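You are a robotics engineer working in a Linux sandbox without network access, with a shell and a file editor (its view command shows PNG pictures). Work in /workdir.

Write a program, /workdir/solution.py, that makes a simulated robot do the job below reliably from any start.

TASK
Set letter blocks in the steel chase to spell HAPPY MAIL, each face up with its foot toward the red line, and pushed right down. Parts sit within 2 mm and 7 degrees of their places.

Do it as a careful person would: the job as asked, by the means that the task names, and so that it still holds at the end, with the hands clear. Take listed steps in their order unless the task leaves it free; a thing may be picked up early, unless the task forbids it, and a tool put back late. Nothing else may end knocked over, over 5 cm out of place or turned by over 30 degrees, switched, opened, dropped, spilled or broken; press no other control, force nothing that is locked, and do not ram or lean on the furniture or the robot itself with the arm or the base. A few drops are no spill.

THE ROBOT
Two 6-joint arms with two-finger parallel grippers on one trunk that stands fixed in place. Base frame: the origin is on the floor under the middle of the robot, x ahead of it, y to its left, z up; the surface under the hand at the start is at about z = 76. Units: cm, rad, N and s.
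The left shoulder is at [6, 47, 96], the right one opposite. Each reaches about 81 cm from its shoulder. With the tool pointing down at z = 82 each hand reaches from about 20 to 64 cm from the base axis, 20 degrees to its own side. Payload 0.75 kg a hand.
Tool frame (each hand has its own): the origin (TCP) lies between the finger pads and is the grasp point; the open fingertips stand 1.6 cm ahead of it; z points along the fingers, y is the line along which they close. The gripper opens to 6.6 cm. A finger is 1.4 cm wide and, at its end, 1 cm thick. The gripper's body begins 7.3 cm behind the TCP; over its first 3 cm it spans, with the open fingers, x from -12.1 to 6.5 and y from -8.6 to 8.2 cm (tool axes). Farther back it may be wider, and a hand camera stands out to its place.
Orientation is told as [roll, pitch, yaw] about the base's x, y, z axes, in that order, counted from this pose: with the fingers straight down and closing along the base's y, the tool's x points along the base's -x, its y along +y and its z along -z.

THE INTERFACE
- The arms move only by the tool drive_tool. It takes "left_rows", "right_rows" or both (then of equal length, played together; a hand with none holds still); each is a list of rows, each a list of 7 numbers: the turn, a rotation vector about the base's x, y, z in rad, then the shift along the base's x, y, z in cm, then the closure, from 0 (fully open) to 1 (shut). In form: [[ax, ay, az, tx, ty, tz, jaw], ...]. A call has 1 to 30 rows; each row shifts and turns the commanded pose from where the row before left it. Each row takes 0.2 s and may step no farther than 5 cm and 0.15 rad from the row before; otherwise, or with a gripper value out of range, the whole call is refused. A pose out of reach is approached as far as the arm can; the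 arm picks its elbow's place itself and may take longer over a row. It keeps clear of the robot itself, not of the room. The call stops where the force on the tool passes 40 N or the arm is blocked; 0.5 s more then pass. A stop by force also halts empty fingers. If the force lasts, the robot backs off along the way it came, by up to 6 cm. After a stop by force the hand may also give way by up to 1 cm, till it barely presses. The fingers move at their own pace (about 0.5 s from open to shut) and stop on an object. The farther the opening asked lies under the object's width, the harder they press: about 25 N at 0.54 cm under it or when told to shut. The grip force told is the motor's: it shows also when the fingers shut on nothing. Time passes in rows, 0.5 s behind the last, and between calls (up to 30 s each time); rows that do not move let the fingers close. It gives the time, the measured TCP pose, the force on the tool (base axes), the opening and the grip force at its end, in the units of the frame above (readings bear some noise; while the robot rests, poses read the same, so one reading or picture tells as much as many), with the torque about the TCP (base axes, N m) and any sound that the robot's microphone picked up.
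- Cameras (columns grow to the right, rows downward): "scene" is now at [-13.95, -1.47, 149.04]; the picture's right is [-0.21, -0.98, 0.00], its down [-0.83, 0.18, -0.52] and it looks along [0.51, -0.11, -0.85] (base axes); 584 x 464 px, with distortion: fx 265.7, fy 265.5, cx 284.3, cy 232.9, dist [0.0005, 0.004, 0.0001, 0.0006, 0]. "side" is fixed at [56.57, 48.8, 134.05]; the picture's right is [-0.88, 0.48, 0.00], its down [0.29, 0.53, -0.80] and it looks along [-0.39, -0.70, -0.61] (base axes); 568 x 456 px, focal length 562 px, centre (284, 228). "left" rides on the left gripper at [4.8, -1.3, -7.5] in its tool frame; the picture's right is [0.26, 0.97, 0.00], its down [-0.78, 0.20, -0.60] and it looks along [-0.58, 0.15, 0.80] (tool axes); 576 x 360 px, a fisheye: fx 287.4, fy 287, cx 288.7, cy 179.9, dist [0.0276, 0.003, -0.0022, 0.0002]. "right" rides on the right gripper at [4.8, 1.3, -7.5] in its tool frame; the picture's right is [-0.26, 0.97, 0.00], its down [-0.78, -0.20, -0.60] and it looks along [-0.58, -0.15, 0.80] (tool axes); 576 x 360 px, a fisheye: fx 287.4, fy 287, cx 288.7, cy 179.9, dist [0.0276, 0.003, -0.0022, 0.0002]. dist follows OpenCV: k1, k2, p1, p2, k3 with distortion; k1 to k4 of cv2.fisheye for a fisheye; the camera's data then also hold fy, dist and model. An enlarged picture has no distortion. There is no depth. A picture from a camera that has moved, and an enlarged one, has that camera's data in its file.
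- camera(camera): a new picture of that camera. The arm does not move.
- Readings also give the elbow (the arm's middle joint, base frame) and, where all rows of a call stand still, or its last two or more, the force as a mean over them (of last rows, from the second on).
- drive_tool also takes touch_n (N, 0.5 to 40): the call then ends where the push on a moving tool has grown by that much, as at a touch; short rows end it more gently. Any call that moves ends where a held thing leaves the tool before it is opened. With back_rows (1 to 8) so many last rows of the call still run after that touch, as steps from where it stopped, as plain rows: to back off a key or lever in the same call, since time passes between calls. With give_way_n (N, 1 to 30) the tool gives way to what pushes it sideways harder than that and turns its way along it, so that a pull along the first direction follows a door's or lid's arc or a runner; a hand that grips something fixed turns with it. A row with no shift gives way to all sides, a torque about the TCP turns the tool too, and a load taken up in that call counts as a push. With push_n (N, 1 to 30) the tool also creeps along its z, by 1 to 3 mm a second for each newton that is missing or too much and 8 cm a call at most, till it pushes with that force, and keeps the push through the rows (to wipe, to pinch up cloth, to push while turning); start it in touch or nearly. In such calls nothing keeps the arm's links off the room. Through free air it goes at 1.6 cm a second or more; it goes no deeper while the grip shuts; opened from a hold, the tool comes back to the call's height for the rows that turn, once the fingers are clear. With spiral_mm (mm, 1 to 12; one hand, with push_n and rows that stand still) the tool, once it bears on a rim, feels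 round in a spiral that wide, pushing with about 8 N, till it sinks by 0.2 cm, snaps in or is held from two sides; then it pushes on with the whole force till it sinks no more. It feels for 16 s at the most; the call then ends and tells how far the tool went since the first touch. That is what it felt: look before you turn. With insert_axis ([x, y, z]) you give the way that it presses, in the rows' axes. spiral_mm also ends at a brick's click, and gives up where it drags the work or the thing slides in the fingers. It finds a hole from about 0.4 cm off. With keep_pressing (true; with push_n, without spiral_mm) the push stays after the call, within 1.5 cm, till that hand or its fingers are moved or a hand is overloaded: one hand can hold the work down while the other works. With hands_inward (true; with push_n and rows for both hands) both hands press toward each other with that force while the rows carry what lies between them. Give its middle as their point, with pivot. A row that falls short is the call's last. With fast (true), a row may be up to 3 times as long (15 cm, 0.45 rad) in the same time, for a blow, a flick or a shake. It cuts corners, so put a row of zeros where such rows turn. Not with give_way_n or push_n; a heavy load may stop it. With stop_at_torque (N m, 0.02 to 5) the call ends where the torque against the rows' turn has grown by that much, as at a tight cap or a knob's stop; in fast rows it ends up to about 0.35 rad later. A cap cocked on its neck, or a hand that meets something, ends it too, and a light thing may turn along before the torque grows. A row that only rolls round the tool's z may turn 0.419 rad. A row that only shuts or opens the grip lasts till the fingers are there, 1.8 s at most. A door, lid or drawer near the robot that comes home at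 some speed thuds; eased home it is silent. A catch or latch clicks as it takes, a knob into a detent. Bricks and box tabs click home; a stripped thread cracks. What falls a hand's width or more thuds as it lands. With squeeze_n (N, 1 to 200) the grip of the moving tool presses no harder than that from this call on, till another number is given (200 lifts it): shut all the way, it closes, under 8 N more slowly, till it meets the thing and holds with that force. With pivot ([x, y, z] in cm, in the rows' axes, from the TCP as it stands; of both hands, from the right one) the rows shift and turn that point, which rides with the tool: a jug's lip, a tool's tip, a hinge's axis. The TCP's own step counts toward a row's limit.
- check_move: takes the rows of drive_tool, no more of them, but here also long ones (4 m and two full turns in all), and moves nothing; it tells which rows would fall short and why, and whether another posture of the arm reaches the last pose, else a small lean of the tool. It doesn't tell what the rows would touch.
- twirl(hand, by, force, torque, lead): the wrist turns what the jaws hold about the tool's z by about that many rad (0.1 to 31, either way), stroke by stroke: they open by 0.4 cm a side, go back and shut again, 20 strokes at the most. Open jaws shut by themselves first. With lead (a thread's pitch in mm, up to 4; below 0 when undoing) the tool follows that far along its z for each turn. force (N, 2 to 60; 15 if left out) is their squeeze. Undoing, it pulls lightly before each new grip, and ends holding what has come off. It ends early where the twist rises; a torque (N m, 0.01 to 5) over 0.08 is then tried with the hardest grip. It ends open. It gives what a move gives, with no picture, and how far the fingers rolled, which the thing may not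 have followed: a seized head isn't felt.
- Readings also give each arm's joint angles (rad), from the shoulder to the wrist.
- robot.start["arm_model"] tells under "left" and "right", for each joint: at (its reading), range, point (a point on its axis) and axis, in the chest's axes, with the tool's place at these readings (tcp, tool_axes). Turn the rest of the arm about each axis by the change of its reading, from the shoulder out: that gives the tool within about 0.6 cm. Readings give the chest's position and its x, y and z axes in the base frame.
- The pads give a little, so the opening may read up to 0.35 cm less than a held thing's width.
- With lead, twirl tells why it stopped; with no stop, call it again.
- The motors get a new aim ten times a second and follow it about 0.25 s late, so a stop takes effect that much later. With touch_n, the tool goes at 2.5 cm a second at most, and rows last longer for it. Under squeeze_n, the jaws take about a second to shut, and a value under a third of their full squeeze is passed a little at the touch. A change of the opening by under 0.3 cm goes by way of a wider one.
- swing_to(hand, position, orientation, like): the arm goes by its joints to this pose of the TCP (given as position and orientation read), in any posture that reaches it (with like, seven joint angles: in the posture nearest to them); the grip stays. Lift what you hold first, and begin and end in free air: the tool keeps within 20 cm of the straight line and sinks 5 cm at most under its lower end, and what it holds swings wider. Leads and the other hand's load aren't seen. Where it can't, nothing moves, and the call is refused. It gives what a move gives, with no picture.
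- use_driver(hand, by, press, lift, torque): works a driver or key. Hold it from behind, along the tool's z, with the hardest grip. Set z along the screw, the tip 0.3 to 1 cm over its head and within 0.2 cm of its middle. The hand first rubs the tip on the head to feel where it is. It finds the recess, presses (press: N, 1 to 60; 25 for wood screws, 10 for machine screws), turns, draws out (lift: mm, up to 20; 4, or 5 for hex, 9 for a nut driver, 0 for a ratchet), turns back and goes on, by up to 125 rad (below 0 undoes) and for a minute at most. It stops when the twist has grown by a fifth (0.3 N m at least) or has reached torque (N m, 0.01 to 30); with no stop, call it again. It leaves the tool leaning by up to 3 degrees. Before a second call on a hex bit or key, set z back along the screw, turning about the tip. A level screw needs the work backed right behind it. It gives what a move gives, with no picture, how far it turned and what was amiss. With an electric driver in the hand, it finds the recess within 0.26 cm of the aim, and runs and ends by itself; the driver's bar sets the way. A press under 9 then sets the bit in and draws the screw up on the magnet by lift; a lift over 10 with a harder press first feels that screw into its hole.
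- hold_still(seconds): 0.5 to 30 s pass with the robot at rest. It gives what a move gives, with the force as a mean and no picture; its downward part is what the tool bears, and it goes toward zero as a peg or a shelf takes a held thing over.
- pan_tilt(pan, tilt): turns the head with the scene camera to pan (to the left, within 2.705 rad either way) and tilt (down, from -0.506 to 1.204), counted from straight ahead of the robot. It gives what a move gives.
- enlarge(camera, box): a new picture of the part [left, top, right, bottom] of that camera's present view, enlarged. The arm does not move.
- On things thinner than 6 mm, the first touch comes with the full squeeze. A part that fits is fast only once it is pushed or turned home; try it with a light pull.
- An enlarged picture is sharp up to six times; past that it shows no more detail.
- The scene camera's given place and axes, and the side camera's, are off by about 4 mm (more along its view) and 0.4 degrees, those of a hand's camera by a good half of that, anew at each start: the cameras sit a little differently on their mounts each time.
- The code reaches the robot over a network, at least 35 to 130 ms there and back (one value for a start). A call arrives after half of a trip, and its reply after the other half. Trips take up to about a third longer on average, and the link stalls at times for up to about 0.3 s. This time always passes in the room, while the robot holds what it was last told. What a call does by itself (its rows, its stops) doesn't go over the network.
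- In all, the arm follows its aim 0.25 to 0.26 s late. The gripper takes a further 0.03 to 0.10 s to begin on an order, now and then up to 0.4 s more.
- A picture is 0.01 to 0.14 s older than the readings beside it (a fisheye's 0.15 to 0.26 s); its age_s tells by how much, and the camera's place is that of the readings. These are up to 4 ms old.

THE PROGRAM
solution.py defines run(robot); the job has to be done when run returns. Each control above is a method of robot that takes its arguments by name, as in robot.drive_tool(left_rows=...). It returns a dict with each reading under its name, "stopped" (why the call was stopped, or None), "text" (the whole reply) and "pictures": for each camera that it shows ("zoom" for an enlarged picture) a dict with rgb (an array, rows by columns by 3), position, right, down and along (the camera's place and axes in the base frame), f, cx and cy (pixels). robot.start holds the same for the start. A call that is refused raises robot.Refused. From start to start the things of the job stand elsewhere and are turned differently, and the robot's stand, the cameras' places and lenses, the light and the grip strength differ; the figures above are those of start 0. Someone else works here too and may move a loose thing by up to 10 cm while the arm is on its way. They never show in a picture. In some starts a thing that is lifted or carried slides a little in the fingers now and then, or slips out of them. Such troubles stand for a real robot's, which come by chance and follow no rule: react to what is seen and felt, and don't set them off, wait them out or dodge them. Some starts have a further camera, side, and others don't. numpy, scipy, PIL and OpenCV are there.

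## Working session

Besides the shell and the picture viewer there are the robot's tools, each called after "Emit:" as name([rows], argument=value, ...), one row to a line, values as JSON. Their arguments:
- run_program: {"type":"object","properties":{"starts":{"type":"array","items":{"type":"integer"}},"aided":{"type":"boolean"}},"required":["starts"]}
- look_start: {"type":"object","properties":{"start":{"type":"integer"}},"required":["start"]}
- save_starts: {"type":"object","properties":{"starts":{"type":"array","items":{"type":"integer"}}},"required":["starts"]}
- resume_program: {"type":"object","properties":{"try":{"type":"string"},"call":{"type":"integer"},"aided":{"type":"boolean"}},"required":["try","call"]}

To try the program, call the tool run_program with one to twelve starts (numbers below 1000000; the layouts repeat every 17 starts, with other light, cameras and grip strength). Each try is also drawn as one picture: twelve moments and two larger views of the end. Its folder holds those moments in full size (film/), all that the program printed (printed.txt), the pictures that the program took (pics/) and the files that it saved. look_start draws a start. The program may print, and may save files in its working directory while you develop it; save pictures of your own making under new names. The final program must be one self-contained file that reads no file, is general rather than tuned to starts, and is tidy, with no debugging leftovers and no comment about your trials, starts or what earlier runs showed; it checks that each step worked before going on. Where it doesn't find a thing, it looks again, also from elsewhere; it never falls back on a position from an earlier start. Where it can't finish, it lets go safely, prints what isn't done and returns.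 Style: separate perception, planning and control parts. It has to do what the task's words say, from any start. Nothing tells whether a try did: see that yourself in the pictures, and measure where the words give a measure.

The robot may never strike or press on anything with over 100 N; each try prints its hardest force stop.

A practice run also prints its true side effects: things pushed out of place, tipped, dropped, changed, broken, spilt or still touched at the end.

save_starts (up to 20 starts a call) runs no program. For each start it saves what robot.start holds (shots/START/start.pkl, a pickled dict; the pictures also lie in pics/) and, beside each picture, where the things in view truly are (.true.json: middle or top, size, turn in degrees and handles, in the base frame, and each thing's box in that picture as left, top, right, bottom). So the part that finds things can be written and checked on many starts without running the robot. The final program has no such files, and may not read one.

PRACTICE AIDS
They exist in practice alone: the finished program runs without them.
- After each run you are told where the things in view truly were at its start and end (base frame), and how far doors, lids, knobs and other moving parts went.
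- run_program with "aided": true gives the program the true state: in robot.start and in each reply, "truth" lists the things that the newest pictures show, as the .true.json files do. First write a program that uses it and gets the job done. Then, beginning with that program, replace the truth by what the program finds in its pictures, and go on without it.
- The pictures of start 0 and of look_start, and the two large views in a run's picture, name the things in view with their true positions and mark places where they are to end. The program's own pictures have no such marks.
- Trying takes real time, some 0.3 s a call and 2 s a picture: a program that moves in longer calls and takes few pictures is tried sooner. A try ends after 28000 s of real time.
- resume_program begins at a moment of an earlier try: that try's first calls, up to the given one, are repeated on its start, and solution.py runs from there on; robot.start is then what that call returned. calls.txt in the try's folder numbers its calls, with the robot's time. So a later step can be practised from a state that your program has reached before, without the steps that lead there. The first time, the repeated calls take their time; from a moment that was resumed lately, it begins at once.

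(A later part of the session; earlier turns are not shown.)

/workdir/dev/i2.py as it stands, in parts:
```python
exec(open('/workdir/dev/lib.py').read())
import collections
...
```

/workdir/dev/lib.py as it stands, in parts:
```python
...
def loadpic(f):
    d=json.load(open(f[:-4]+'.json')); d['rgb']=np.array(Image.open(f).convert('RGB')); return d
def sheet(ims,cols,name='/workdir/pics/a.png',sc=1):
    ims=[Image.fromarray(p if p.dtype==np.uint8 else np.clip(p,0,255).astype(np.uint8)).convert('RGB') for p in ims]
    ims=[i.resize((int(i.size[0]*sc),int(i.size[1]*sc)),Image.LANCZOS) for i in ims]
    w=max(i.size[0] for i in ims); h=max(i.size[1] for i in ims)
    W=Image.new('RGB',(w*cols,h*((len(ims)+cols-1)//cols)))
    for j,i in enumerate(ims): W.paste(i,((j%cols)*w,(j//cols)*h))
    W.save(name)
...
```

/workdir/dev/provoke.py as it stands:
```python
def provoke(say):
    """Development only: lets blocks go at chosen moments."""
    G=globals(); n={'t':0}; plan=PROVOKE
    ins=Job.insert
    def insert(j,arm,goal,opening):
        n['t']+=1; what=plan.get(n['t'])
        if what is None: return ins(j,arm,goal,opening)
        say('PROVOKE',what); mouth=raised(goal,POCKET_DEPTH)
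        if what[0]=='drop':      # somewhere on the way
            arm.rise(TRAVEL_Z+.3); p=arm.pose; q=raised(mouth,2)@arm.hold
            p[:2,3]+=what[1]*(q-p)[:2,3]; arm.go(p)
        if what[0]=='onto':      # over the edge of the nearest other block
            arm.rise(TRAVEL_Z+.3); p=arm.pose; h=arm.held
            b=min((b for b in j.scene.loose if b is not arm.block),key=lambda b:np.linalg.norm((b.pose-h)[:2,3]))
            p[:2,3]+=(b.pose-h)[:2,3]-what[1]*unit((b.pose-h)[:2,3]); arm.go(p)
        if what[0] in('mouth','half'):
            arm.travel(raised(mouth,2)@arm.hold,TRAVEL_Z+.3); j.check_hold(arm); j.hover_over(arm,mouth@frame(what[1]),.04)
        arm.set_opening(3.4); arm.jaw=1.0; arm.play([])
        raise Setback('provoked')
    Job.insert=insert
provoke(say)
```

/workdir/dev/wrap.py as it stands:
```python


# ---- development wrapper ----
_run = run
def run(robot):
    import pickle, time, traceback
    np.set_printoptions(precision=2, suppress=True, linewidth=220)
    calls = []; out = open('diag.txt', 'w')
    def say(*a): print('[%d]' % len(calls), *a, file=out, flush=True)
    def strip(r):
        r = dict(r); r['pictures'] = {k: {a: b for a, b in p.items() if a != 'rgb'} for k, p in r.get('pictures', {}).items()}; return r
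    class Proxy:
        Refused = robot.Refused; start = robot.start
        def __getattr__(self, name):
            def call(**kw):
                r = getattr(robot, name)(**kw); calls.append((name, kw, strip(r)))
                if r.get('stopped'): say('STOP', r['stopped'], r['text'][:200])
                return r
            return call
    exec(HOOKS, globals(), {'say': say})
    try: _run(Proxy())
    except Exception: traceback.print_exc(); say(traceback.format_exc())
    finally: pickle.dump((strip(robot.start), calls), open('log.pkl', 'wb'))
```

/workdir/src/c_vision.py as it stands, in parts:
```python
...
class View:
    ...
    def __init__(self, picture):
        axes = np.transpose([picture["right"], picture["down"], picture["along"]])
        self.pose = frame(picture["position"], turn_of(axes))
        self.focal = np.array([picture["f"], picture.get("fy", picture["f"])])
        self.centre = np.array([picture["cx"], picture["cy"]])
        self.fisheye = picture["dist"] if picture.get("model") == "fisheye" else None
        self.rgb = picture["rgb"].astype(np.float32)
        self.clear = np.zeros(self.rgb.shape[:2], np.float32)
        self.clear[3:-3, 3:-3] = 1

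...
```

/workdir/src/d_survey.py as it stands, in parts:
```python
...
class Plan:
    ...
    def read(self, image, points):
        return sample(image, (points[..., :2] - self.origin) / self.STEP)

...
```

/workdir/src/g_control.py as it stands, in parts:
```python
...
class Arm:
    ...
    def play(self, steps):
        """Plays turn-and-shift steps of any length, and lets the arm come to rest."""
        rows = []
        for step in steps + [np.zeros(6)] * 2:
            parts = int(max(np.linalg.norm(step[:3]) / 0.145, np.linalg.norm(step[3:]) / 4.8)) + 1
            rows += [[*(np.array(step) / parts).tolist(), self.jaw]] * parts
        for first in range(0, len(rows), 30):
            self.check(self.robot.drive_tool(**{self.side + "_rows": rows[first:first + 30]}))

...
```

Emit:
run_program(starts=[300,301,302,303,304,305,306,307,308,309,310,311])

```text
start 300: the program ran to its end; ended at 655 s after 468 calls; force stops 1, the hardest at 40 N; side effects: none; picture: runs/029_start300/film.png
truly, at the start (base frame, cm): letter h block middle [44.0, 0.5, 77.6], turned -96.0 degrees; letter a block middle [38.5, -10.3, 77.6], turned 173.0 degrees; letter p block middle [38.7, 6.2, 77.6], turned -3.0 degrees; letter p block middle [43.9, -10.3, 77.6], turned 98.0 degrees; letter y block middle [39.8, 1.7, 77.6], turned -73.0 degrees; letter m block middle [31.1, -22.5, 77.2], turned 127.0 degrees; letter a block middle [44.1, 16.6, 77.6], turned -82.0 degrees; letter i block middle [45.0, 11.7, 77.6], turned 84.0 degrees; letter l block middle [37.1, 15.9, 77.6], turned 122.0 degrees; letter e block middle [38.6, -4.6, 77.6], turned -78.0 degrees; letter r block middle [44.0, -5.0, 77.6], turned -101.0 degrees; letter t block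 middle [43.9, -15.6, 77.6], turned -81.0 degrees; steel chase middle [29.2, 1.0, 76.7], turned -90.0 degrees; type tray middle [41.3, 0.6, 76.5], turned -90.0 degrees; letter s block middle [44.0, 5.9, 77.6], turned -101.0 degrees; letter o block middle [38.7, 11.4, 77.6], turned -96.0 degrees
truly, at the end (base frame, cm): letter h block middle [29.9, 12.0, 77.7], turned -90.0 degrees; letter a block middle [29.8, -5.1, 77.7], turned -90.0 degrees; letter p block middle [29.8, 7.1, 77.7], turned -90.0 degrees; letter p block middle [29.8, 4.7, 77.7], turned -90.0 degrees; letter y block middle [29.8, 2.2, 77.7], turned -90.0 degrees; letter m block middle [29.8, -2.7, 77.7], turned -90.0 degrees; letter a block middle [29.8, 9.5, 77.7], turned -90.0 degrees; letter i block middle [29.8, -7.6, 77.7], turned -90.0 degrees; letter l block middle [29.8, -10.1, 77.7], turned -90.0 degrees; patterned paper strip middle [59.9, -35.2, 76.1]; letter t block middle [43.9, -15.6, 77.6], turned -81.0 degrees; black card strip middle [57.3, -27.5, 76.0]; letter o block middle [38.7, 11.4, 77.6], turned -96.0 degrees; gift tag middle [55.0, 18.0, 76.0], turned 12.0 degrees
Looking again: the left hand was stopped: stopped in row 1 (left hand): the force on the tool passed its limit at 40 N (the readings are from after the stop); the commanded pose is now the measured one
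HAPPY MAIL is set.

start 301: the program ran to its end; ended at 662 s after 438 calls; force stops 0; side effects: none; picture: runs/029_start301/film.png
truly, at the start (base frame, cm): letter h block middle [49.1, -3.0, 77.6], turned -95.0 degrees; letter a block middle [44.6, -12.1, 77.6], turned -17.0 degrees; letter p block middle [43.7, 2.6, 77.6], turned -2.0 degrees; letter p block middle [49.2, -13.8, 77.6], turned 99.0 degrees; letter y block middle [43.7, -3.0, 77.6], turned -100.0 degrees; letter m block middle [40.6, -30.3, 77.2], turned -90.0 degrees; letter a block middle [49.0, 13.1, 77.6], turned -81.0 degrees; letter i block middle [49.0, 7.9, 77.6], turned -90.0 degrees; letter l block middle [41.2, 13.0, 77.6], turned -100.0 degrees; steel chase middle [34.2, -4.0, 76.7], turned -90.0 degrees; letter e block middle [43.8, -8.2, 77.6], turned -77.0 degrees; letter r block middle [49.2, -8.5, 77.6], turned -100.0 degrees; type tray middle [46.4, -3.0, 76.5], turned -89.0 degrees; letter o block middle [43.6, 7.8, 77.6], turned -95.0 degrees; letter t block middle [49.3, -19.0, 77.6], turned -80.0 degrees; letter s block middle [49.1, 2.4, 77.6], turned -100.0 degrees
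truly, at the end (base frame, cm): letter h block middle [34.8, 7.1, 77.7], turned -90.0 degrees; letter a block middle [34.8, -10.1, 77.7], turned -90.0 degrees; letter p block middle [34.8, 2.1, 77.7], turned -90.0 degrees; letter p block middle [34.8, -0.3, 77.7], turned -90.0 degrees; letter y block middle [34.8, -2.7, 77.7], turned -90.0 degrees; letter m block middle [34.8, -7.7, 77.7], turned -90.0 degrees; letter a block middle [34.8, 4.5, 77.7], turned -90.0 degrees; letter i block middle [34.8, -12.6, 77.7], turned -90.0 degrees; letter l block middle [34.8, -15.0, 77.7], turned -90.0 degrees; letter t block middle [49.3, -19.0, 77.6], turned -80.0 degrees; black card strip middle [62.3, -32.5, 76.0]; patterned paper strip middle [64.9, -40.2, 76.1]
HAPPY MAIL is set.

start 302: the program ran to its end; ended at 572 s after 399 calls; force stops 0; side effects: none; picture: runs/029_start302/film.png
truly, at the start (base frame, cm): letter h block middle [43.6, -7.4, 77.6], turned -94.0 degrees; letter a block middle [38.4, -18.3, 77.6], turned 175.0 degrees; letter p block middle [38.3, -0.5, 77.6], turned -6.0 degrees; letter p block middle [43.8, -18.2, 77.6], turned 100.0 degrees; letter y block middle [38.2, -7.4, 77.6], turned -100.0 degrees; letter m block middle [30.6, -30.1, 77.2], turned -88.0 degrees; letter a block middle [43.3, 8.7, 77.6], turned -81.0 degrees; letter i block middle [43.4, 3.5, 77.6], turned -89.0 degrees; letter l block middle [36.1, 9.4, 77.6], turned 149.0 degrees; letter o block middle [38.0, 3.3, 77.6], turned -94.0 degrees; letter s block middle [43.5, -2.0, 77.6], turned -99.0 degrees; type tray middle [40.9, -7.4, 76.5], turned -89.0 degrees; steel chase middle [29.2, -9.0, 76.7], turned -90.0 degrees; letter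 e block middle [38.3, -12.7, 77.6], turned -77.0 degrees; gift tag middle [55.0, 8.0, 76.0], turned 12.0 degrees; gift tag middle [54.0, 0.0, 76.0], turned -5.0 degrees
truly, at the end (base frame, cm): letter h block middle [29.8, 2.1, 77.7], turned -90.0 degrees; letter a block middle [29.8, -15.1, 77.7], turned -90.0 degrees; letter p block middle [29.8, -5.3, 77.7], turned -90.0 degrees; letter p block middle [29.8, -2.8, 77.7], turned -90.0 degrees; letter y block middle [29.8, -7.7, 77.7], turned -90.0 degrees; letter m block middle [29.8, -12.7, 77.7], turned -90.0 degrees; letter a block middle [29.8, -0.5, 77.7], turned -90.0 degrees; letter i block middle [29.8, -17.5, 77.7], turned -91.0 degrees; letter l block middle [29.8, -20.0, 77.7], turned -90.0 degrees; letter t block middle [43.9, -23.5, 77.6], turned -79.0 degrees; black card strip middle [57.3, -37.5, 76.0]; patterned paper strip middle [59.9, -45.2, 76.1]; card scrap middle [54.5, -23.5, 76.0], turned -76.0 degrees; letter e block middle [38.3, -12.7, 77.6], turned -77.0 degrees; letter r block middle [43.7, -12.9, 77.6], turned -99.0 degrees; steel chase middle [29.2, -9.0, 76.7], turned -90.0 degrees
HAPPY MAIL is set.

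start 303: the program ran to its end; ended at 559 s after 391 calls; force stops 0; side effects: none; picture: runs/029_start303/film.png
truly, at the start (base frame, cm): letter h block middle [43.8, -7.5, 77.6], turned -150.0 degrees; letter a block middle [38.9, -19.9, 77.6], turned 174.0 degrees; letter p block middle [38.9, -3.4, 77.6], turned -3.0 degrees; letter p block middle [42.9, -18.2, 77.6], turned -169.0 degrees; letter y block middle [38.9, -9.0, 77.6], turned -101.0 degrees; letter m block middle [27.8, -27.8, 77.2], turned -143.0 degrees; letter a block middle [44.3, 7.0, 77.6], turned -82.0 degrees; letter i block middle [44.3, 1.8, 77.6], turned -90.0 degrees; letter l block middle [38.6, 9.4, 77.6], turned 102.0 degrees; letter e block middle [38.9, -14.2, 77.6], turned -78.0 degrees; letter t block middle [44.3, -25.1, 77.6], turned -81.0 degrees; letter r block middle [44.3, -14.6, 77.6], turned -100.0 degrees; steel chase middle [29.2, -9.0, 76.7], turned -90.0 degrees; type tray middle [41.6, -9.0, 76.5], turned -90.0 degrees; letter s block middle [44.3, -3.7, 77.6], turned -101.0 degrees; card scrap middle [54.5, -23.5, 76.0], turned -76.0 degrees
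truly, at the end (base frame, cm): letter h block middle [29.8, 2.1, 77.7], turned -90.0 degrees; letter a block middle [29.8, -15.1, 77.7], turned -90.0 degrees; letter p block middle [29.8, -2.9, 77.7], turned -90.0 degrees; letter p block middle [29.8, -5.3, 77.7], turned -90.0 degrees; letter y block middle [29.8, -7.8, 77.7], turned -90.0 degrees; letter m block middle [29.8, -12.6, 77.7], turned -90.0 degrees; letter a block middle [29.8, -0.5, 77.7], turned -90.0 degrees; letter i block middle [29.8, -17.6, 77.7], turned -90.0 degrees; letter l block middle [29.8, -20.0, 77.7], turned -90.0 degrees; letter t block middle [44.3, -25.1, 77.6], turned -81.0 degrees; black card strip middle [57.3, -37.5, 76.0]; patterned paper strip middle [59.8, -45.2, 76.1]; letter e block middle [38.9, -14.2, 77.6], turned -78.0 degrees; card scrap middle [54.5, -23.5, 76.0], turned -76.0 degrees; letter r block middle [44.3, -14.6, 77.6], turned -100.0 degrees
truly, parts that move: letter scale tare button slides from 0 (shut) to 2 (open) mm: -0 at the start, -0 to -0 on the way, -0 at the end
HAPPY MAIL is set.

start 304: the program ran to its end; ended at 659 s after 463 calls; force stops 0; side effects: none; picture: runs/029_start304/film.png
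truly, at the start (base frame, cm): letter h block middle [42.9, -10.8, 77.6], turned 78.0 degrees; letter a block middle [38.9, -19.9, 77.6], turned 174.0 degrees; letter p block middle [36.6, -2.2, 77.6], turned -85.0 degrees; letter p block middle [44.3, -19.9, 77.6], turned 99.0 degrees; letter y block middle [38.9, -9.0, 77.6], turned -101.0 degrees; letter m block middle [30.3, -28.8, 77.2], turned -102.0 degrees; letter a block middle [46.6, 7.7, 77.6], turned -111.0 degrees; letter i block middle [45.2, 2.2, 77.6], turned 19.0 degrees; letter l block middle [37.3, 8.8, 77.6], turned 33.0 degrees; letter e block middle [38.9, -14.2, 77.6], turned -78.0 degrees; letter o block middle [38.9, 1.8, 77.6], turned -95.0 degrees; steel chase middle [29.2, -9.0, 76.7], turned -90.0 degrees; letter r block middle [44.3, -14.6, 77.6], turned -100.0 degrees; letter t block middle [44.3, -25.1, 77.6], turned -81.0 degrees; type tray middle [41.6, -9.0, 76.5], turned -90.0 degrees; letter s block middle [44.3, -3.7, 77.6], turned -101.0 degrees
truly, at the end (base frame, cm): letter h block middle [29.8, 2.0, 77.7], turned -90.0 degrees; letter a block middle [29.8, -15.1, 77.7], turned -90.0 degrees; letter p block middle [29.8, -5.4, 77.7], turned -90.0 degrees; letter p block middle [29.8, -2.8, 77.7], turned -90.0 degrees; letter y block middle [29.8, -7.7, 77.7], turned -90.0 degrees; letter m block middle [29.8, -12.7, 77.7], turned -90.0 degrees; letter a block middle [29.8, -0.5, 77.7], turned -90.0 degrees; letter i block middle [29.8, -17.6, 77.7], turned -90.0 degrees; letter l block middle [29.8, -20.0, 77.7], turned -90.0 degrees; letter t block middle [44.3, -25.1, 77.6], turned -81.0 degrees; black card strip middle [57.3, -37.5, 76.0]; patterned paper strip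 middle [59.8, -45.2, 76.1]; letter e block middle [38.9, -14.2, 77.6], turned -78.0 degrees; card scrap middle [54.5, -23.5, 76.0], turned -76.0 degrees; letter r block middle [44.3, -14.6, 77.6], turned -100.0 degrees; steel chase middle [29.2, -9.0, 76.7], turned -90.0 degrees
HAPPY MAIL is set.

start 305: the program ran to its end; ended at 580 s after 440 calls; force stops 0; side effects: none; picture: runs/029_start305/film.png
truly, at the start (base frame, cm): letter h block middle [46.6, -8.1, 77.6], turned -88.0 degrees; letter a block middle [36.7, -17.7, 77.6], turned -92.0 degrees; letter p block middle [38.9, -3.4, 77.6], turned -3.0 degrees; letter p block middle [42.0, -21.3, 77.6], turned 133.0 degrees; letter y block middle [37.1, -8.6, 77.6], turned -159.0 degrees; letter m block middle [26.1, -33.9, 77.2], turned 77.0 degrees; letter a block middle [46.5, 8.1, 77.6], turned -58.0 degrees; letter i block middle [44.3, 1.8, 77.6], turned -90.0 degrees; letter l block middle [36.9, 6.2, 77.6], turned -111.0 degrees; letter e block middle [38.9, -14.2, 77.6], turned -78.0 degrees; letter t block middle [44.3, -25.1, 77.6], turned -81.0 degrees; letter r block middle [44.3, -14.6, 77.6], turned -100.0 degrees; letter o block middle [38.9, 1.8, 77.6], turned -95.0 degrees; steel chase middle [29.2, -9.0, 76.7], turned -90.0 degrees; type tray middle [41.6, -9.0, 76.5], turned -90.0 degrees; letter s block middle [44.3, -3.7, 77.6], turned -101.0 degrees
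truly, at the end (base frame, cm): letter h block middle [29.8, 2.1, 77.7], turned -90.0 degrees; letter a block middle [29.8, -15.1, 77.7], turned -90.0 degrees; letter p block middle [29.8, -5.3, 77.7], turned -90.0 degrees; letter p block middle [29.8, -2.8, 77.7], turned -90.0 degrees; letter y block middle [29.8, -7.7, 77.7], turned -90.0 degrees; letter m block middle [29.8, -12.7, 77.7], turned -90.0 degrees; letter a block middle [29.8, -0.5, 77.7], turned -90.0 degrees; letter i block middle [29.8, -17.5, 77.7], turned -90.0 degrees; letter l block middle [29.8, -20.0, 77.7], turned -90.0 degrees; letter t block middle [44.3, -25.1, 77.6], turned -81.0 degrees; black card strip middle [57.3, -37.5, 76.0]; patterned paper strip middle [59.8, -45.2, 76.1]; letter e block middle [38.9, -14.2, 77.6], turned -78.0 degrees; card scrap middle [54.5, -23.5, 76.0], turned -76.0 degrees; letter r block middle [44.3, -14.6, 77.6], turned -100.0 degrees; steel chase middle [29.2, -9.0, 76.7], turned -90.0 degrees
HAPPY MAIL is set.

start 306: the program ran to its end; ended at 583 s after 404 calls; force stops 0; side effects: none; picture: runs/029_start306/film.png
truly, at the start (base frame, cm): letter h block middle [44.0, -6.0, 77.6], turned -94.0 degrees; letter a block middle [39.0, -17.0, 77.6], turned 175.0 degrees; letter p block middle [38.5, -0.6, 77.6], turned -1.0 degrees; letter p block middle [43.9, -15.4, 77.6], turned -89.0 degrees; letter y block middle [36.6, -6.6, 77.6], turned -162.0 degrees; letter m block middle [32.6, -35.7, 77.2], turned -93.0 degrees; letter a block middle [44.5, 11.0, 77.6], turned -151.0 degrees; letter i block middle [43.7, 4.9, 77.6], turned -88.0 degrees; letter l block middle [38.1, 9.9, 77.6], turned -81.0 degrees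; letter e block middle [38.8, -11.4, 77.6], turned -76.0 degrees; steel chase middle [29.2, -9.0, 76.7], turned -90.0 degrees; letter o block middle [38.3, 4.6, 77.6], turned -93.0 degrees; letter r block middle [44.2, -11.5, 77.6], turned -99.0 degrees; type tray middle [41.3, -6.1, 76.5], turned -88.0 degrees; letter t block middle [44.5, -22.1, 77.6], turned -79.0 degrees; letter s block middle [43.9, -0.7, 77.6], turned -99.0 degrees
truly, at the end (base frame, cm): letter h block middle [29.8, 2.1, 77.7], turned -90.0 degrees; letter a block middle [29.8, -15.1, 77.7], turned -90.0 degrees; letter p block middle [29.8, -5.4, 77.7], turned -90.0 degrees; letter p block middle [29.8, -2.8, 77.7], turned -89.0 degrees; letter y block middle [29.8, -7.7, 77.7], turned -90.0 degrees; letter m block middle [29.8, -12.7, 77.7], turned -90.0 degrees; letter a block middle [29.8, -0.5, 77.7], turned -90.0 degrees; letter i block middle [29.8, -17.5, 77.7], turned -90.0 degrees; letter l block middle [29.8, -20.0, 77.7], turned -90.0 degrees; letter t block middle [44.5, -22.1, 77.6], turned -79.0 degrees; black card strip middle [57.3, -37.5, 76.0]; patterned paper strip middle [59.9, -45.2, 76.1]; card scrap middle [54.5, -23.5, 76.0], turned -76.0 degrees; letter e block middle [38.8, -11.4, 77.6], turned -76.0 degrees; letter r block middle [44.2, -11.5, 77.6], turned -99.0 degrees; steel chase middle [29.2, -9.0, 76.7], turned -90.0 degrees
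truly, parts that move: letter scale tare button slides from 0 (shut) to 2 (open) mm: -0 at the start, -0 to -0 on the way, -0 at the end
HAPPY MAIL is set.

start 307: the program ran to its end; ended at 690 s after 457 calls; force stops 0; side effects: none; picture: runs/029_start307/film.png
truly, at the start (base frame, cm): letter h block middle [49.3, -4.0, 77.6], turned -95.0 degrees; letter a block middle [43.9, -14.9, 77.6], turned 174.0 degrees; letter p block middle [43.9, 1.6, 77.6], turned -3.0 degrees; letter p block middle [49.3, -14.9, 77.6], turned 99.0 degrees; letter y block middle [43.9, -4.0, 77.6], turned -101.0 degrees; letter m block middle [30.9, -21.4, 77.2], turned -29.0 degrees; letter a block middle [51.5, 14.7, 77.6], turned -72.0 degrees; letter i block middle [49.3, 6.8, 77.6], turned -90.0 degrees; letter l block middle [43.9, 12.1, 77.6], turned -83.0 degrees; steel chase middle [34.2, -4.0, 76.7], turned -90.0 degrees; letter e block middle [43.9, -9.2, 77.6], turned -78.0 degrees; letter o block middle [43.9, 6.8, 77.6], turned -95.0 degrees; type tray middle [46.6, -4.0, 76.5], turned -90.0 degrees; letter r block middle [49.3, -9.6, 77.6], turned -100.0 degrees; letter s block middle [49.3, 1.3, 77.6], turned -101.0 degrees; letter t block middle [49.3, -20.1, 77.6], turned -81.0 degrees
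truly, at the end (base frame, cm): letter h block middle [34.8, 7.0, 77.7], turned -90.0 degrees; letter a block middle [34.8, -10.1, 77.7], turned -90.0 degrees; letter p block middle [34.8, 2.1, 77.7], turned -90.0 degrees; letter p block middle [34.8, -0.3, 77.7], turned -90.0 degrees; letter y block middle [34.8, -2.8, 77.7], turned -90.0 degrees; letter m block middle [34.8, -7.7, 77.7], turned -90.0 degrees; letter a block middle [34.8, 4.5, 77.7], turned -90.0 degrees; letter i block middle [34.8, -12.6, 77.7], turned -90.0 degrees; letter l block middle [34.8, -15.1, 77.7], turned -90.0 degrees; letter t block middle [49.3, -20.1, 77.6], turned -81.0 degrees; black card strip middle [62.3, -32.5, 76.0]; patterned paper strip middle [64.8, -40.2, 76.1]
Looking again: M is not where it was
HAPPY MAIL is set.

start 308: the program ran to its end; ended at 716 s after 485 calls; force stops 0; side effects: none; picture: runs/029_start308/film.png
truly, at the start (base frame, cm): letter h block middle [49.3, -4.0, 77.6], turned -95.0 degrees; letter a block middle [43.9, -14.9, 77.6], turned 174.0 degrees; letter p block middle [43.3, 0.2, 77.6], turned 12.0 degrees; letter p block middle [49.3, -14.9, 77.6], turned 99.0 degrees; letter y block middle [43.9, -4.0, 77.6], turned -101.0 degrees; letter m block middle [32.0, -23.7, 77.2], turned -22.0 degrees; letter a block middle [48.1, 13.7, 77.6], turned 38.0 degrees; letter i block middle [51.2, 7.0, 77.6], turned -114.0 degrees; letter l block middle [41.8, 14.7, 77.6], turned -9.0 degrees; steel chase middle [34.2, -4.0, 76.7], turned -90.0 degrees; letter e block middle [43.9, -9.2, 77.6], turned -78.0 degrees; letter o block middle [43.9, 6.8, 77.6], turned -95.0 degrees; letter r block middle [49.3, -9.6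, 77.6], turned -100.0 degrees; type tray middle [46.6, -4.0, 76.5], turned -90.0 degrees; letter s block middle [49.3, 1.3, 77.6], turned -101.0 degrees; letter t block middle [49.3, -20.1, 77.6], turned -81.0 degrees
truly, at the end (base frame, cm): letter h block middle [34.8, 7.1, 77.7], turned -90.0 degrees; letter a block middle [34.8, -10.1, 77.7], turned -90.0 degrees; letter p block middle [34.8, -0.3, 77.7], turned -90.0 degrees; letter p block middle [34.8, 2.2, 77.7], turned -90.0 degrees; letter y block middle [34.8, -2.7, 77.7], turned -90.0 degrees; letter m block middle [34.8, -7.6, 77.7], turned -90.0 degrees; letter a block middle [34.8, 4.5, 77.7], turned -90.0 degrees; letter i block middle [34.8, -12.6, 77.7], turned -91.0 degrees; letter l block middle [34.8, -15.1, 77.7], turned -90.0 degrees; letter t block middle [49.3, -20.1, 77.6], turned -81.0 degrees; black card strip middle [62.3, -32.5, 76.0]; patterned paper strip middle [64.8, -40.2, 76.1]
HAPPY MAIL is set.

start 309: the program ran to its end; ended at 662 s after 428 calls; force stops 0; side effects: none; picture: runs/029_start309/film.png
truly, at the start (base frame, cm): letter h block middle [49.3, -4.0, 77.6], turned -95.0 degrees; letter a block middle [42.9, -17.9, 77.6], turned 132.0 degrees; letter p block middle [43.9, 1.6, 77.6], turned -3.0 degrees; letter p block middle [48.4, -15.0, 77.6], turned -37.0 degrees; letter y block middle [43.9, -4.0, 77.6], turned -101.0 degrees; letter m block middle [31.5, -23.1, 77.2], turned -128.0 degrees; letter a block middle [49.3, 12.0, 77.6], turned -82.0 degrees; letter i block middle [48.3, 7.9, 77.6], turned -136.0 degrees; letter l block middle [43.9, 12.1, 77.6], turned -83.0 degrees; steel chase middle [34.2, -4.0,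 76.7], turned -90.0 degrees; letter e block middle [43.9, -9.2, 77.6], turned -78.0 degrees; letter r block middle [49.3, -9.6, 77.6], turned -100.0 degrees; type tray middle [46.6, -4.0, 76.5], turned -90.0 degrees; letter t block middle [49.3, -20.1, 77.6], turned -81.0 degrees; letter s block middle [49.3, 1.3, 77.6], turned -101.0 degrees; letter o block middle [43.9, 6.8, 77.6], turned -95.0 degrees
truly, at the end (base frame, cm): letter h block middle [34.8, 7.0, 77.7], turned -90.0 degrees; letter a block middle [34.8, -10.1, 77.7], turned -90.0 degrees; letter p block middle [34.8, -0.4, 77.7], turned -90.0 degrees; letter p block middle [34.8, 2.1, 77.7], turned -90.0 degrees; letter y block middle [34.8, -2.8, 77.7], turned -90.0 degrees; letter m block middle [34.8, -7.7, 77.7], turned -90.0 degrees; letter a block middle [34.8, 4.5, 77.7], turned -90.0 degrees; letter i block middle [34.8, -12.6, 77.7], turned -90.0 degrees; letter l block middle [34.8, -15.1, 77.7], turned -90.0 degrees; letter t block middle [49.3, -20.1, 77.6], turned -81.0 degrees; black card strip middle [62.3, -32.5, 76.0]; patterned paper strip middle [64.8, -40.2, 76.1]
HAPPY MAIL is set.

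start 310: the program ran to its end; ended at 624 s after 423 calls; force stops 0; side effects: none; picture: runs/029_start310/film.png
truly, at the start (base frame, cm): letter h block middle [42.8, -9.5, 77.6], turned 45.0 degrees; letter a block middle [38.9, -19.9, 77.6], turned 174.0 degrees; letter p block middle [38.9, -3.4, 77.6], turned -3.0 degrees; letter p block middle [44.3, -19.9, 77.6], turned 99.0 degrees; letter y block middle [38.9, -9.0, 77.6], turned -101.0 degrees; letter m block middle [30.8, -36.9, 77.2], turned -158.0 degrees; letter a block middle [42.6, 8.8, 77.6], turned 145.0 degrees; letter i block middle [43.7, 0.6, 77.6], turned -24.0 degrees; letter l block middle [37.2, 9.6, 77.6], turned -13.0 degrees; letter o block middle [38.9, 1.8, 77.6], turned -95.0 degrees; letter e block middle [38.9, -14.2, 77.6], turned -78.0 degrees; steel chase middle [29.2, -9.0, 76.7], turned -90.0 degrees; letter r block middle [44.3, -14.6, 77.6], turned -100.0 degrees; type tray middle [41.6, -9.0, 76.5], turned -90.0 degrees; letter s block middle [44.3, -3.7, 77.6], turned -101.0 degrees; letter t block middle [44.3, -25.1, 77.6], turned -81.0 degrees
truly, at the end (base frame, cm): letter h block middle [29.8, 2.1, 77.7], turned -90.0 degrees; letter a block middle [29.8, -15.1, 77.7], turned -90.0 degrees; letter p block middle [29.8, -5.3, 77.7], turned -90.0 degrees; letter p block middle [29.8, -2.8, 77.7], turned -90.0 degrees; letter y block middle [29.8, -7.7, 77.7], turned -90.0 degrees; letter m block middle [29.8, -12.6, 77.7], turned -90.0 degrees; letter a block middle [29.8, -0.5, 77.7], turned -90.0 degrees; letter i block middle [29.8, -17.5, 77.7], turned -90.0 degrees; letter l block middle [29.8, -20.0, 77.7], turned -90.0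 degrees; letter t block middle [44.3, -25.1, 77.6], turned -81.0 degrees; black card strip middle [57.3, -37.5, 76.0]; patterned paper strip middle [59.9, -45.2, 76.1]; letter e block middle [38.9, -14.2, 77.6], turned -78.0 degrees; card scrap middle [54.5, -23.5, 76.0], turned -76.0 degrees; letter r block middle [44.3, -14.5, 77.6], turned -100.0 degrees; steel chase middle [29.2, -9.0, 76.7], turned -90.0 degrees
HAPPY MAIL is set.

start 311: the program ran to its end; ended at 614 s after 415 calls; force stops 0; side effects: none; picture: runs/029_start311/film.png
truly, at the start (base frame, cm): letter h block middle [48.1, 3.6, 77.6], turned -10.0 degrees; letter a block middle [43.7, -6.9, 77.6], turned 175.0 degrees; letter p block middle [43.4, 9.6, 77.6], turned -2.0 degrees; letter p block middle [49.1, -6.8, 77.6], turned 100.0 degrees; letter y block middle [43.5, 4.0, 77.6], turned -100.0 degrees; letter m block middle [42.4, -13.6, 77.6], turned 54.0 degrees; letter a block middle [47.5, 22.5, 77.6], turned -117.0 degrees; letter i block middle [48.6, 14.9, 77.6], turned -89.0 degrees; letter l block middle [43.1, 20.1, 77.6], turned -81.0 degrees; steel chase middle [34.2, 1.0, 76.7], turned -90.0 degrees; letter e block middle [43.6, -1.2, 77.6], turned -77.0 degrees; letter r block middle [49.0, -1.4, 77.6], turned -99.0 degrees; type tray middle [46.2, 4.0, 76.5], turned -89.0 degrees; letter t block middle [49.2, -12.0, 77.6], turned -79.0 degrees; letter s block middle [48.8, 9.4, 77.6], turned -99.0 degrees; letter o block middle [43.2, 14.8, 77.6], turned -94.0 degrees
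truly, at the end (base frame, cm): letter h block middle [34.8, 12.0, 77.7], turned -90.0 degrees; letter a block middle [34.8, -5.1, 77.7], turned -90.0 degrees; letter p block middle [34.8, 7.1, 77.7], turned -90.0 degrees; letter p block middle [34.8, 4.7, 77.7], turned -89.0 degrees; letter y block middle [34.8, 2.2, 77.7], turned -90.0 degrees; letter m block middle [34.8, -2.7, 77.7], turned -90.0 degrees; letter a block middle [34.8, 9.5, 77.7], turned -90.0 degrees; letter i block middle [34.8, -7.6, 77.7], turned -90.0 degrees; letter l block middle [34.8, -10.0, 77.7], turned -90.0 degrees; letter o block middle [43.2, 14.8, 77.6], turned -94.0 degrees; patterned paper strip middle [64.9, -35.2, 76.1]; black card strip middle [62.3, -27.5, 76.0]
HAPPY MAIL is set.
```

```bash
cd /workdir; grep -n -i "stop\|force" runs/029_start300/calls.txt | head; grep -n "pan_tilt" runs/029_start300/calls.txt; n=$(grep -n pan_tilt runs/029_start300/calls.txt | sed -n 2p | cut -d: -f1); sed -n "$((n-62)),$((n+4))p" runs/029_start300/calls.txt | sed 's/drive_tool/d/; s/ s / /' | tr '\n' ';'; echo; ls runs/029_start300/pics | grep "scene.png" | tr '\n' ' '
```

```text
3:3 4.2 s pan_tilt
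49:49 72.2 s pan_tilt
464:464 654.3 s pan_tilt

000_scene.png 004_scene.png 060_scene.png 511_scene.png sed: invalid option -- '1'
Usage: sed [OPTION]... {script-only-if-no-other-script} [input-file]...

  -n, --quiet, --silent
                 suppress automatic printing of pattern space
      --debug
                 annotate program execution
  -e script, --expression=script
                 add the script to the commands to be executed
  -f script-file, --file=script-file
                 add the contents of script-file to the commands to be executed
  --follow-symlinks
                 follow symlinks when processing in place
  -i[SUFFIX], --in-place[=SUFFIX]
                 edit files in place (makes backup if SUFFIX supplied)
  -l N, --line-length=N
                 specify the desired line-wrap length for the 'l' command
  --posix
                 disable all GNU extensions.
  -E, -r, --regexp-extended
                 use extended regular expressions in the script
                 (for portability use POSIX -E).
  -s, --separate
                 consider files as separate rather than as a single,
                 continuous long stream.
      --sandbox
                 operate in sandbox mode (disable e/r/w commands).
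  -u, --unbuffered
                 load minimal amounts of data from the input files and flush
                 the output buffers more often
  -z, --null-data
                 separate lines by NUL characters
      --help     display this help and exit
      --version  output version information and exit

If no -e, --expression, -f, or --file option is given, then the first
non-option argument is taken as the sed script to interpret.  All
remaining arguments are names of input files; if no input files are
specified, then the standard input is read.

GNU sed home page: <https://www.gnu.org/software/sed/>.
General help using GNU software: <https://www.gnu.org/gethelp/>.
```

```bash
cd /workdir && sed -n "14,52p" runs/029_start300/calls.txt | sed 's/drive_tool/d/; s/ s / /' | tr '\n' ';'; echo; python3 - <<'E'
exec(open('/workdir/dev/lib.py').read())
fs=sorted(glob.glob('/workdir/runs/029_start300/pics/*.png')); fs=[f for f in fs if 22<=int(os.path.basename(f).split('_')[0])<=63 and 'scene' not in f]
ims=[]
for f in fs:
    d=loadpic(f); print(os.path.basename(f),np.round(d['position'],2))
    im=(255*(d['rgb']/255)**.7).astype(np.uint8); cv2.putText(im,os.path.basename(f)[:3],(5,25),0,.8,(255,0,0),2); ims.append(im)
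sheet(ims[-10:-1],3,sc=.7)
E
```

```text
14 20.1 enlarge;15 22.6 d;16 23.6 d;17 23.6 enlarge;18 30.5 d;19 33.1 d;20 34.2 d;21 35.2 d;22 35.2 enlarge;23 37.5 d;24 38.8 d;25 38.9 enlarge;26 40.9 d;27 42.0 d;28 43.2 d;29 44.9 d;30 46.1 d;31 47.8 d;32 50.8 d;33 52.1 d;34 52.2 enlarge;35 54.1 d;36 54.1 enlarge;37 55.7 d;38 56.9 d;39 58.6 d;40 58.7 enlarge;41 60.8 d;42 60.8 enlarge;43 62.3 d;44 63.1 d;45 64.0 d;46 65.8 d;47 68.7 d;48 71.2 swing_to;49 72.2 pan_tilt;50 72.2 camera;51 72.3 enlarge;52 72.3 enlarge;
026_zoom.png [44.35 -2.19 90.96]
030_zoom.png [44.54 -2.32 89.83]
041_zoom.png [30.64  9.46 90.83]
043_zoom.png [30.73  9.63 89.53]
048_zoom.png [30.56  9.51 88.41]
050_zoom.png [30.63  9.44 87.84]
061_zoom.png [-13.53   0.01 149.33]
062_zoom.png [-13.53   0.01 149.33]
063_zoom.png [-13.53   0.01 149.33]
```

View /workdir/pics/a.png

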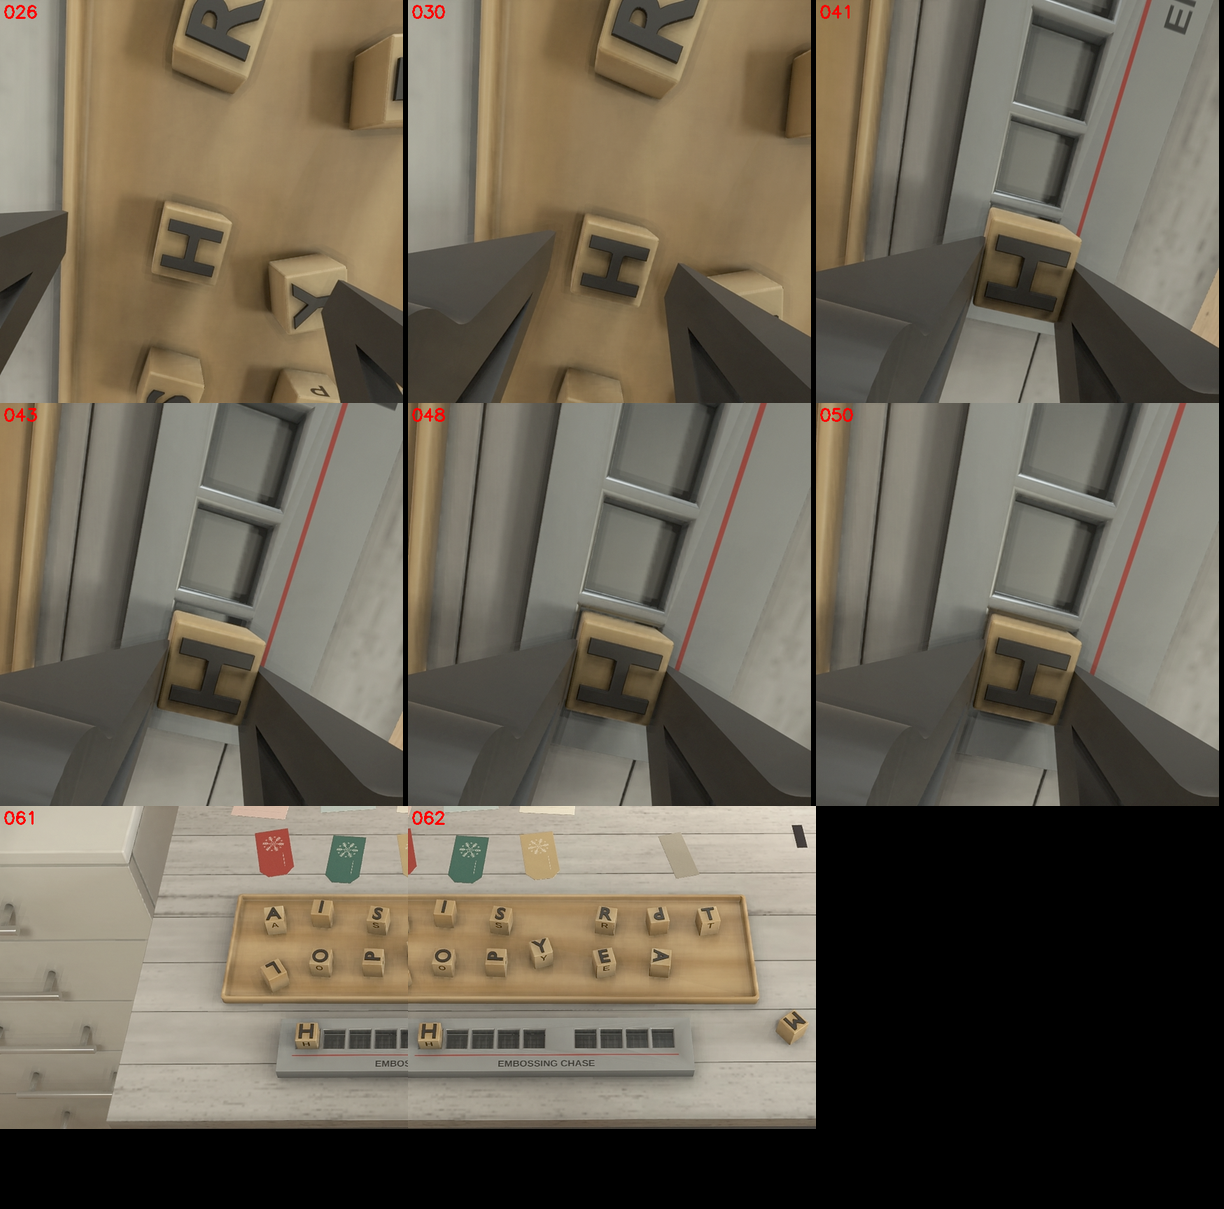

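```bash
cd /workdir && md5sum solution.py keep/solution_029.py && wc -l solution.py src/*.py && ls && ls -d */ | head -50 && cat build.sh
```

```text
84cb55bb25587de58d3af71c94df1e2c  solution.py
84cb55bb25587de58d3af71c94df1e2c  keep/solution_029.py
  1863 solution.py
   145 src/a_geometry.py
   106 src/b_things.py
   362 src/c_vision.py
   297 src/d_survey.py
   163 src/e_handeye.py
   238 src/f_planning.py
   188 src/g_control.py
   364 src/h_job.py
  3726 total
__pycache__
build.sh
dev
keep
mont.py
pics
runs
shots
solution.py
src
start0
summ.py
__pycache__/
dev/
keep/
pics/
runs/
shots/
src/
start0/
#!/bin/bash
cd /workdir
cat src/[a-z]_*.py > solution.py
if [ "$1" = dev ]; then
  python3 -c "print('HOOKS = ' + repr(open('dev/hooks.py').read() + (open('dev/provoke.py').read() if '$2' else '')))" >> solution.py
  [ -n "$2" ] && echo "PROVOKE = $(cat $2)" >> solution.py
  cat dev/wrap.py >> solution.py
fi
python3 -m py_compile solution.py && wc -l solution.py
```

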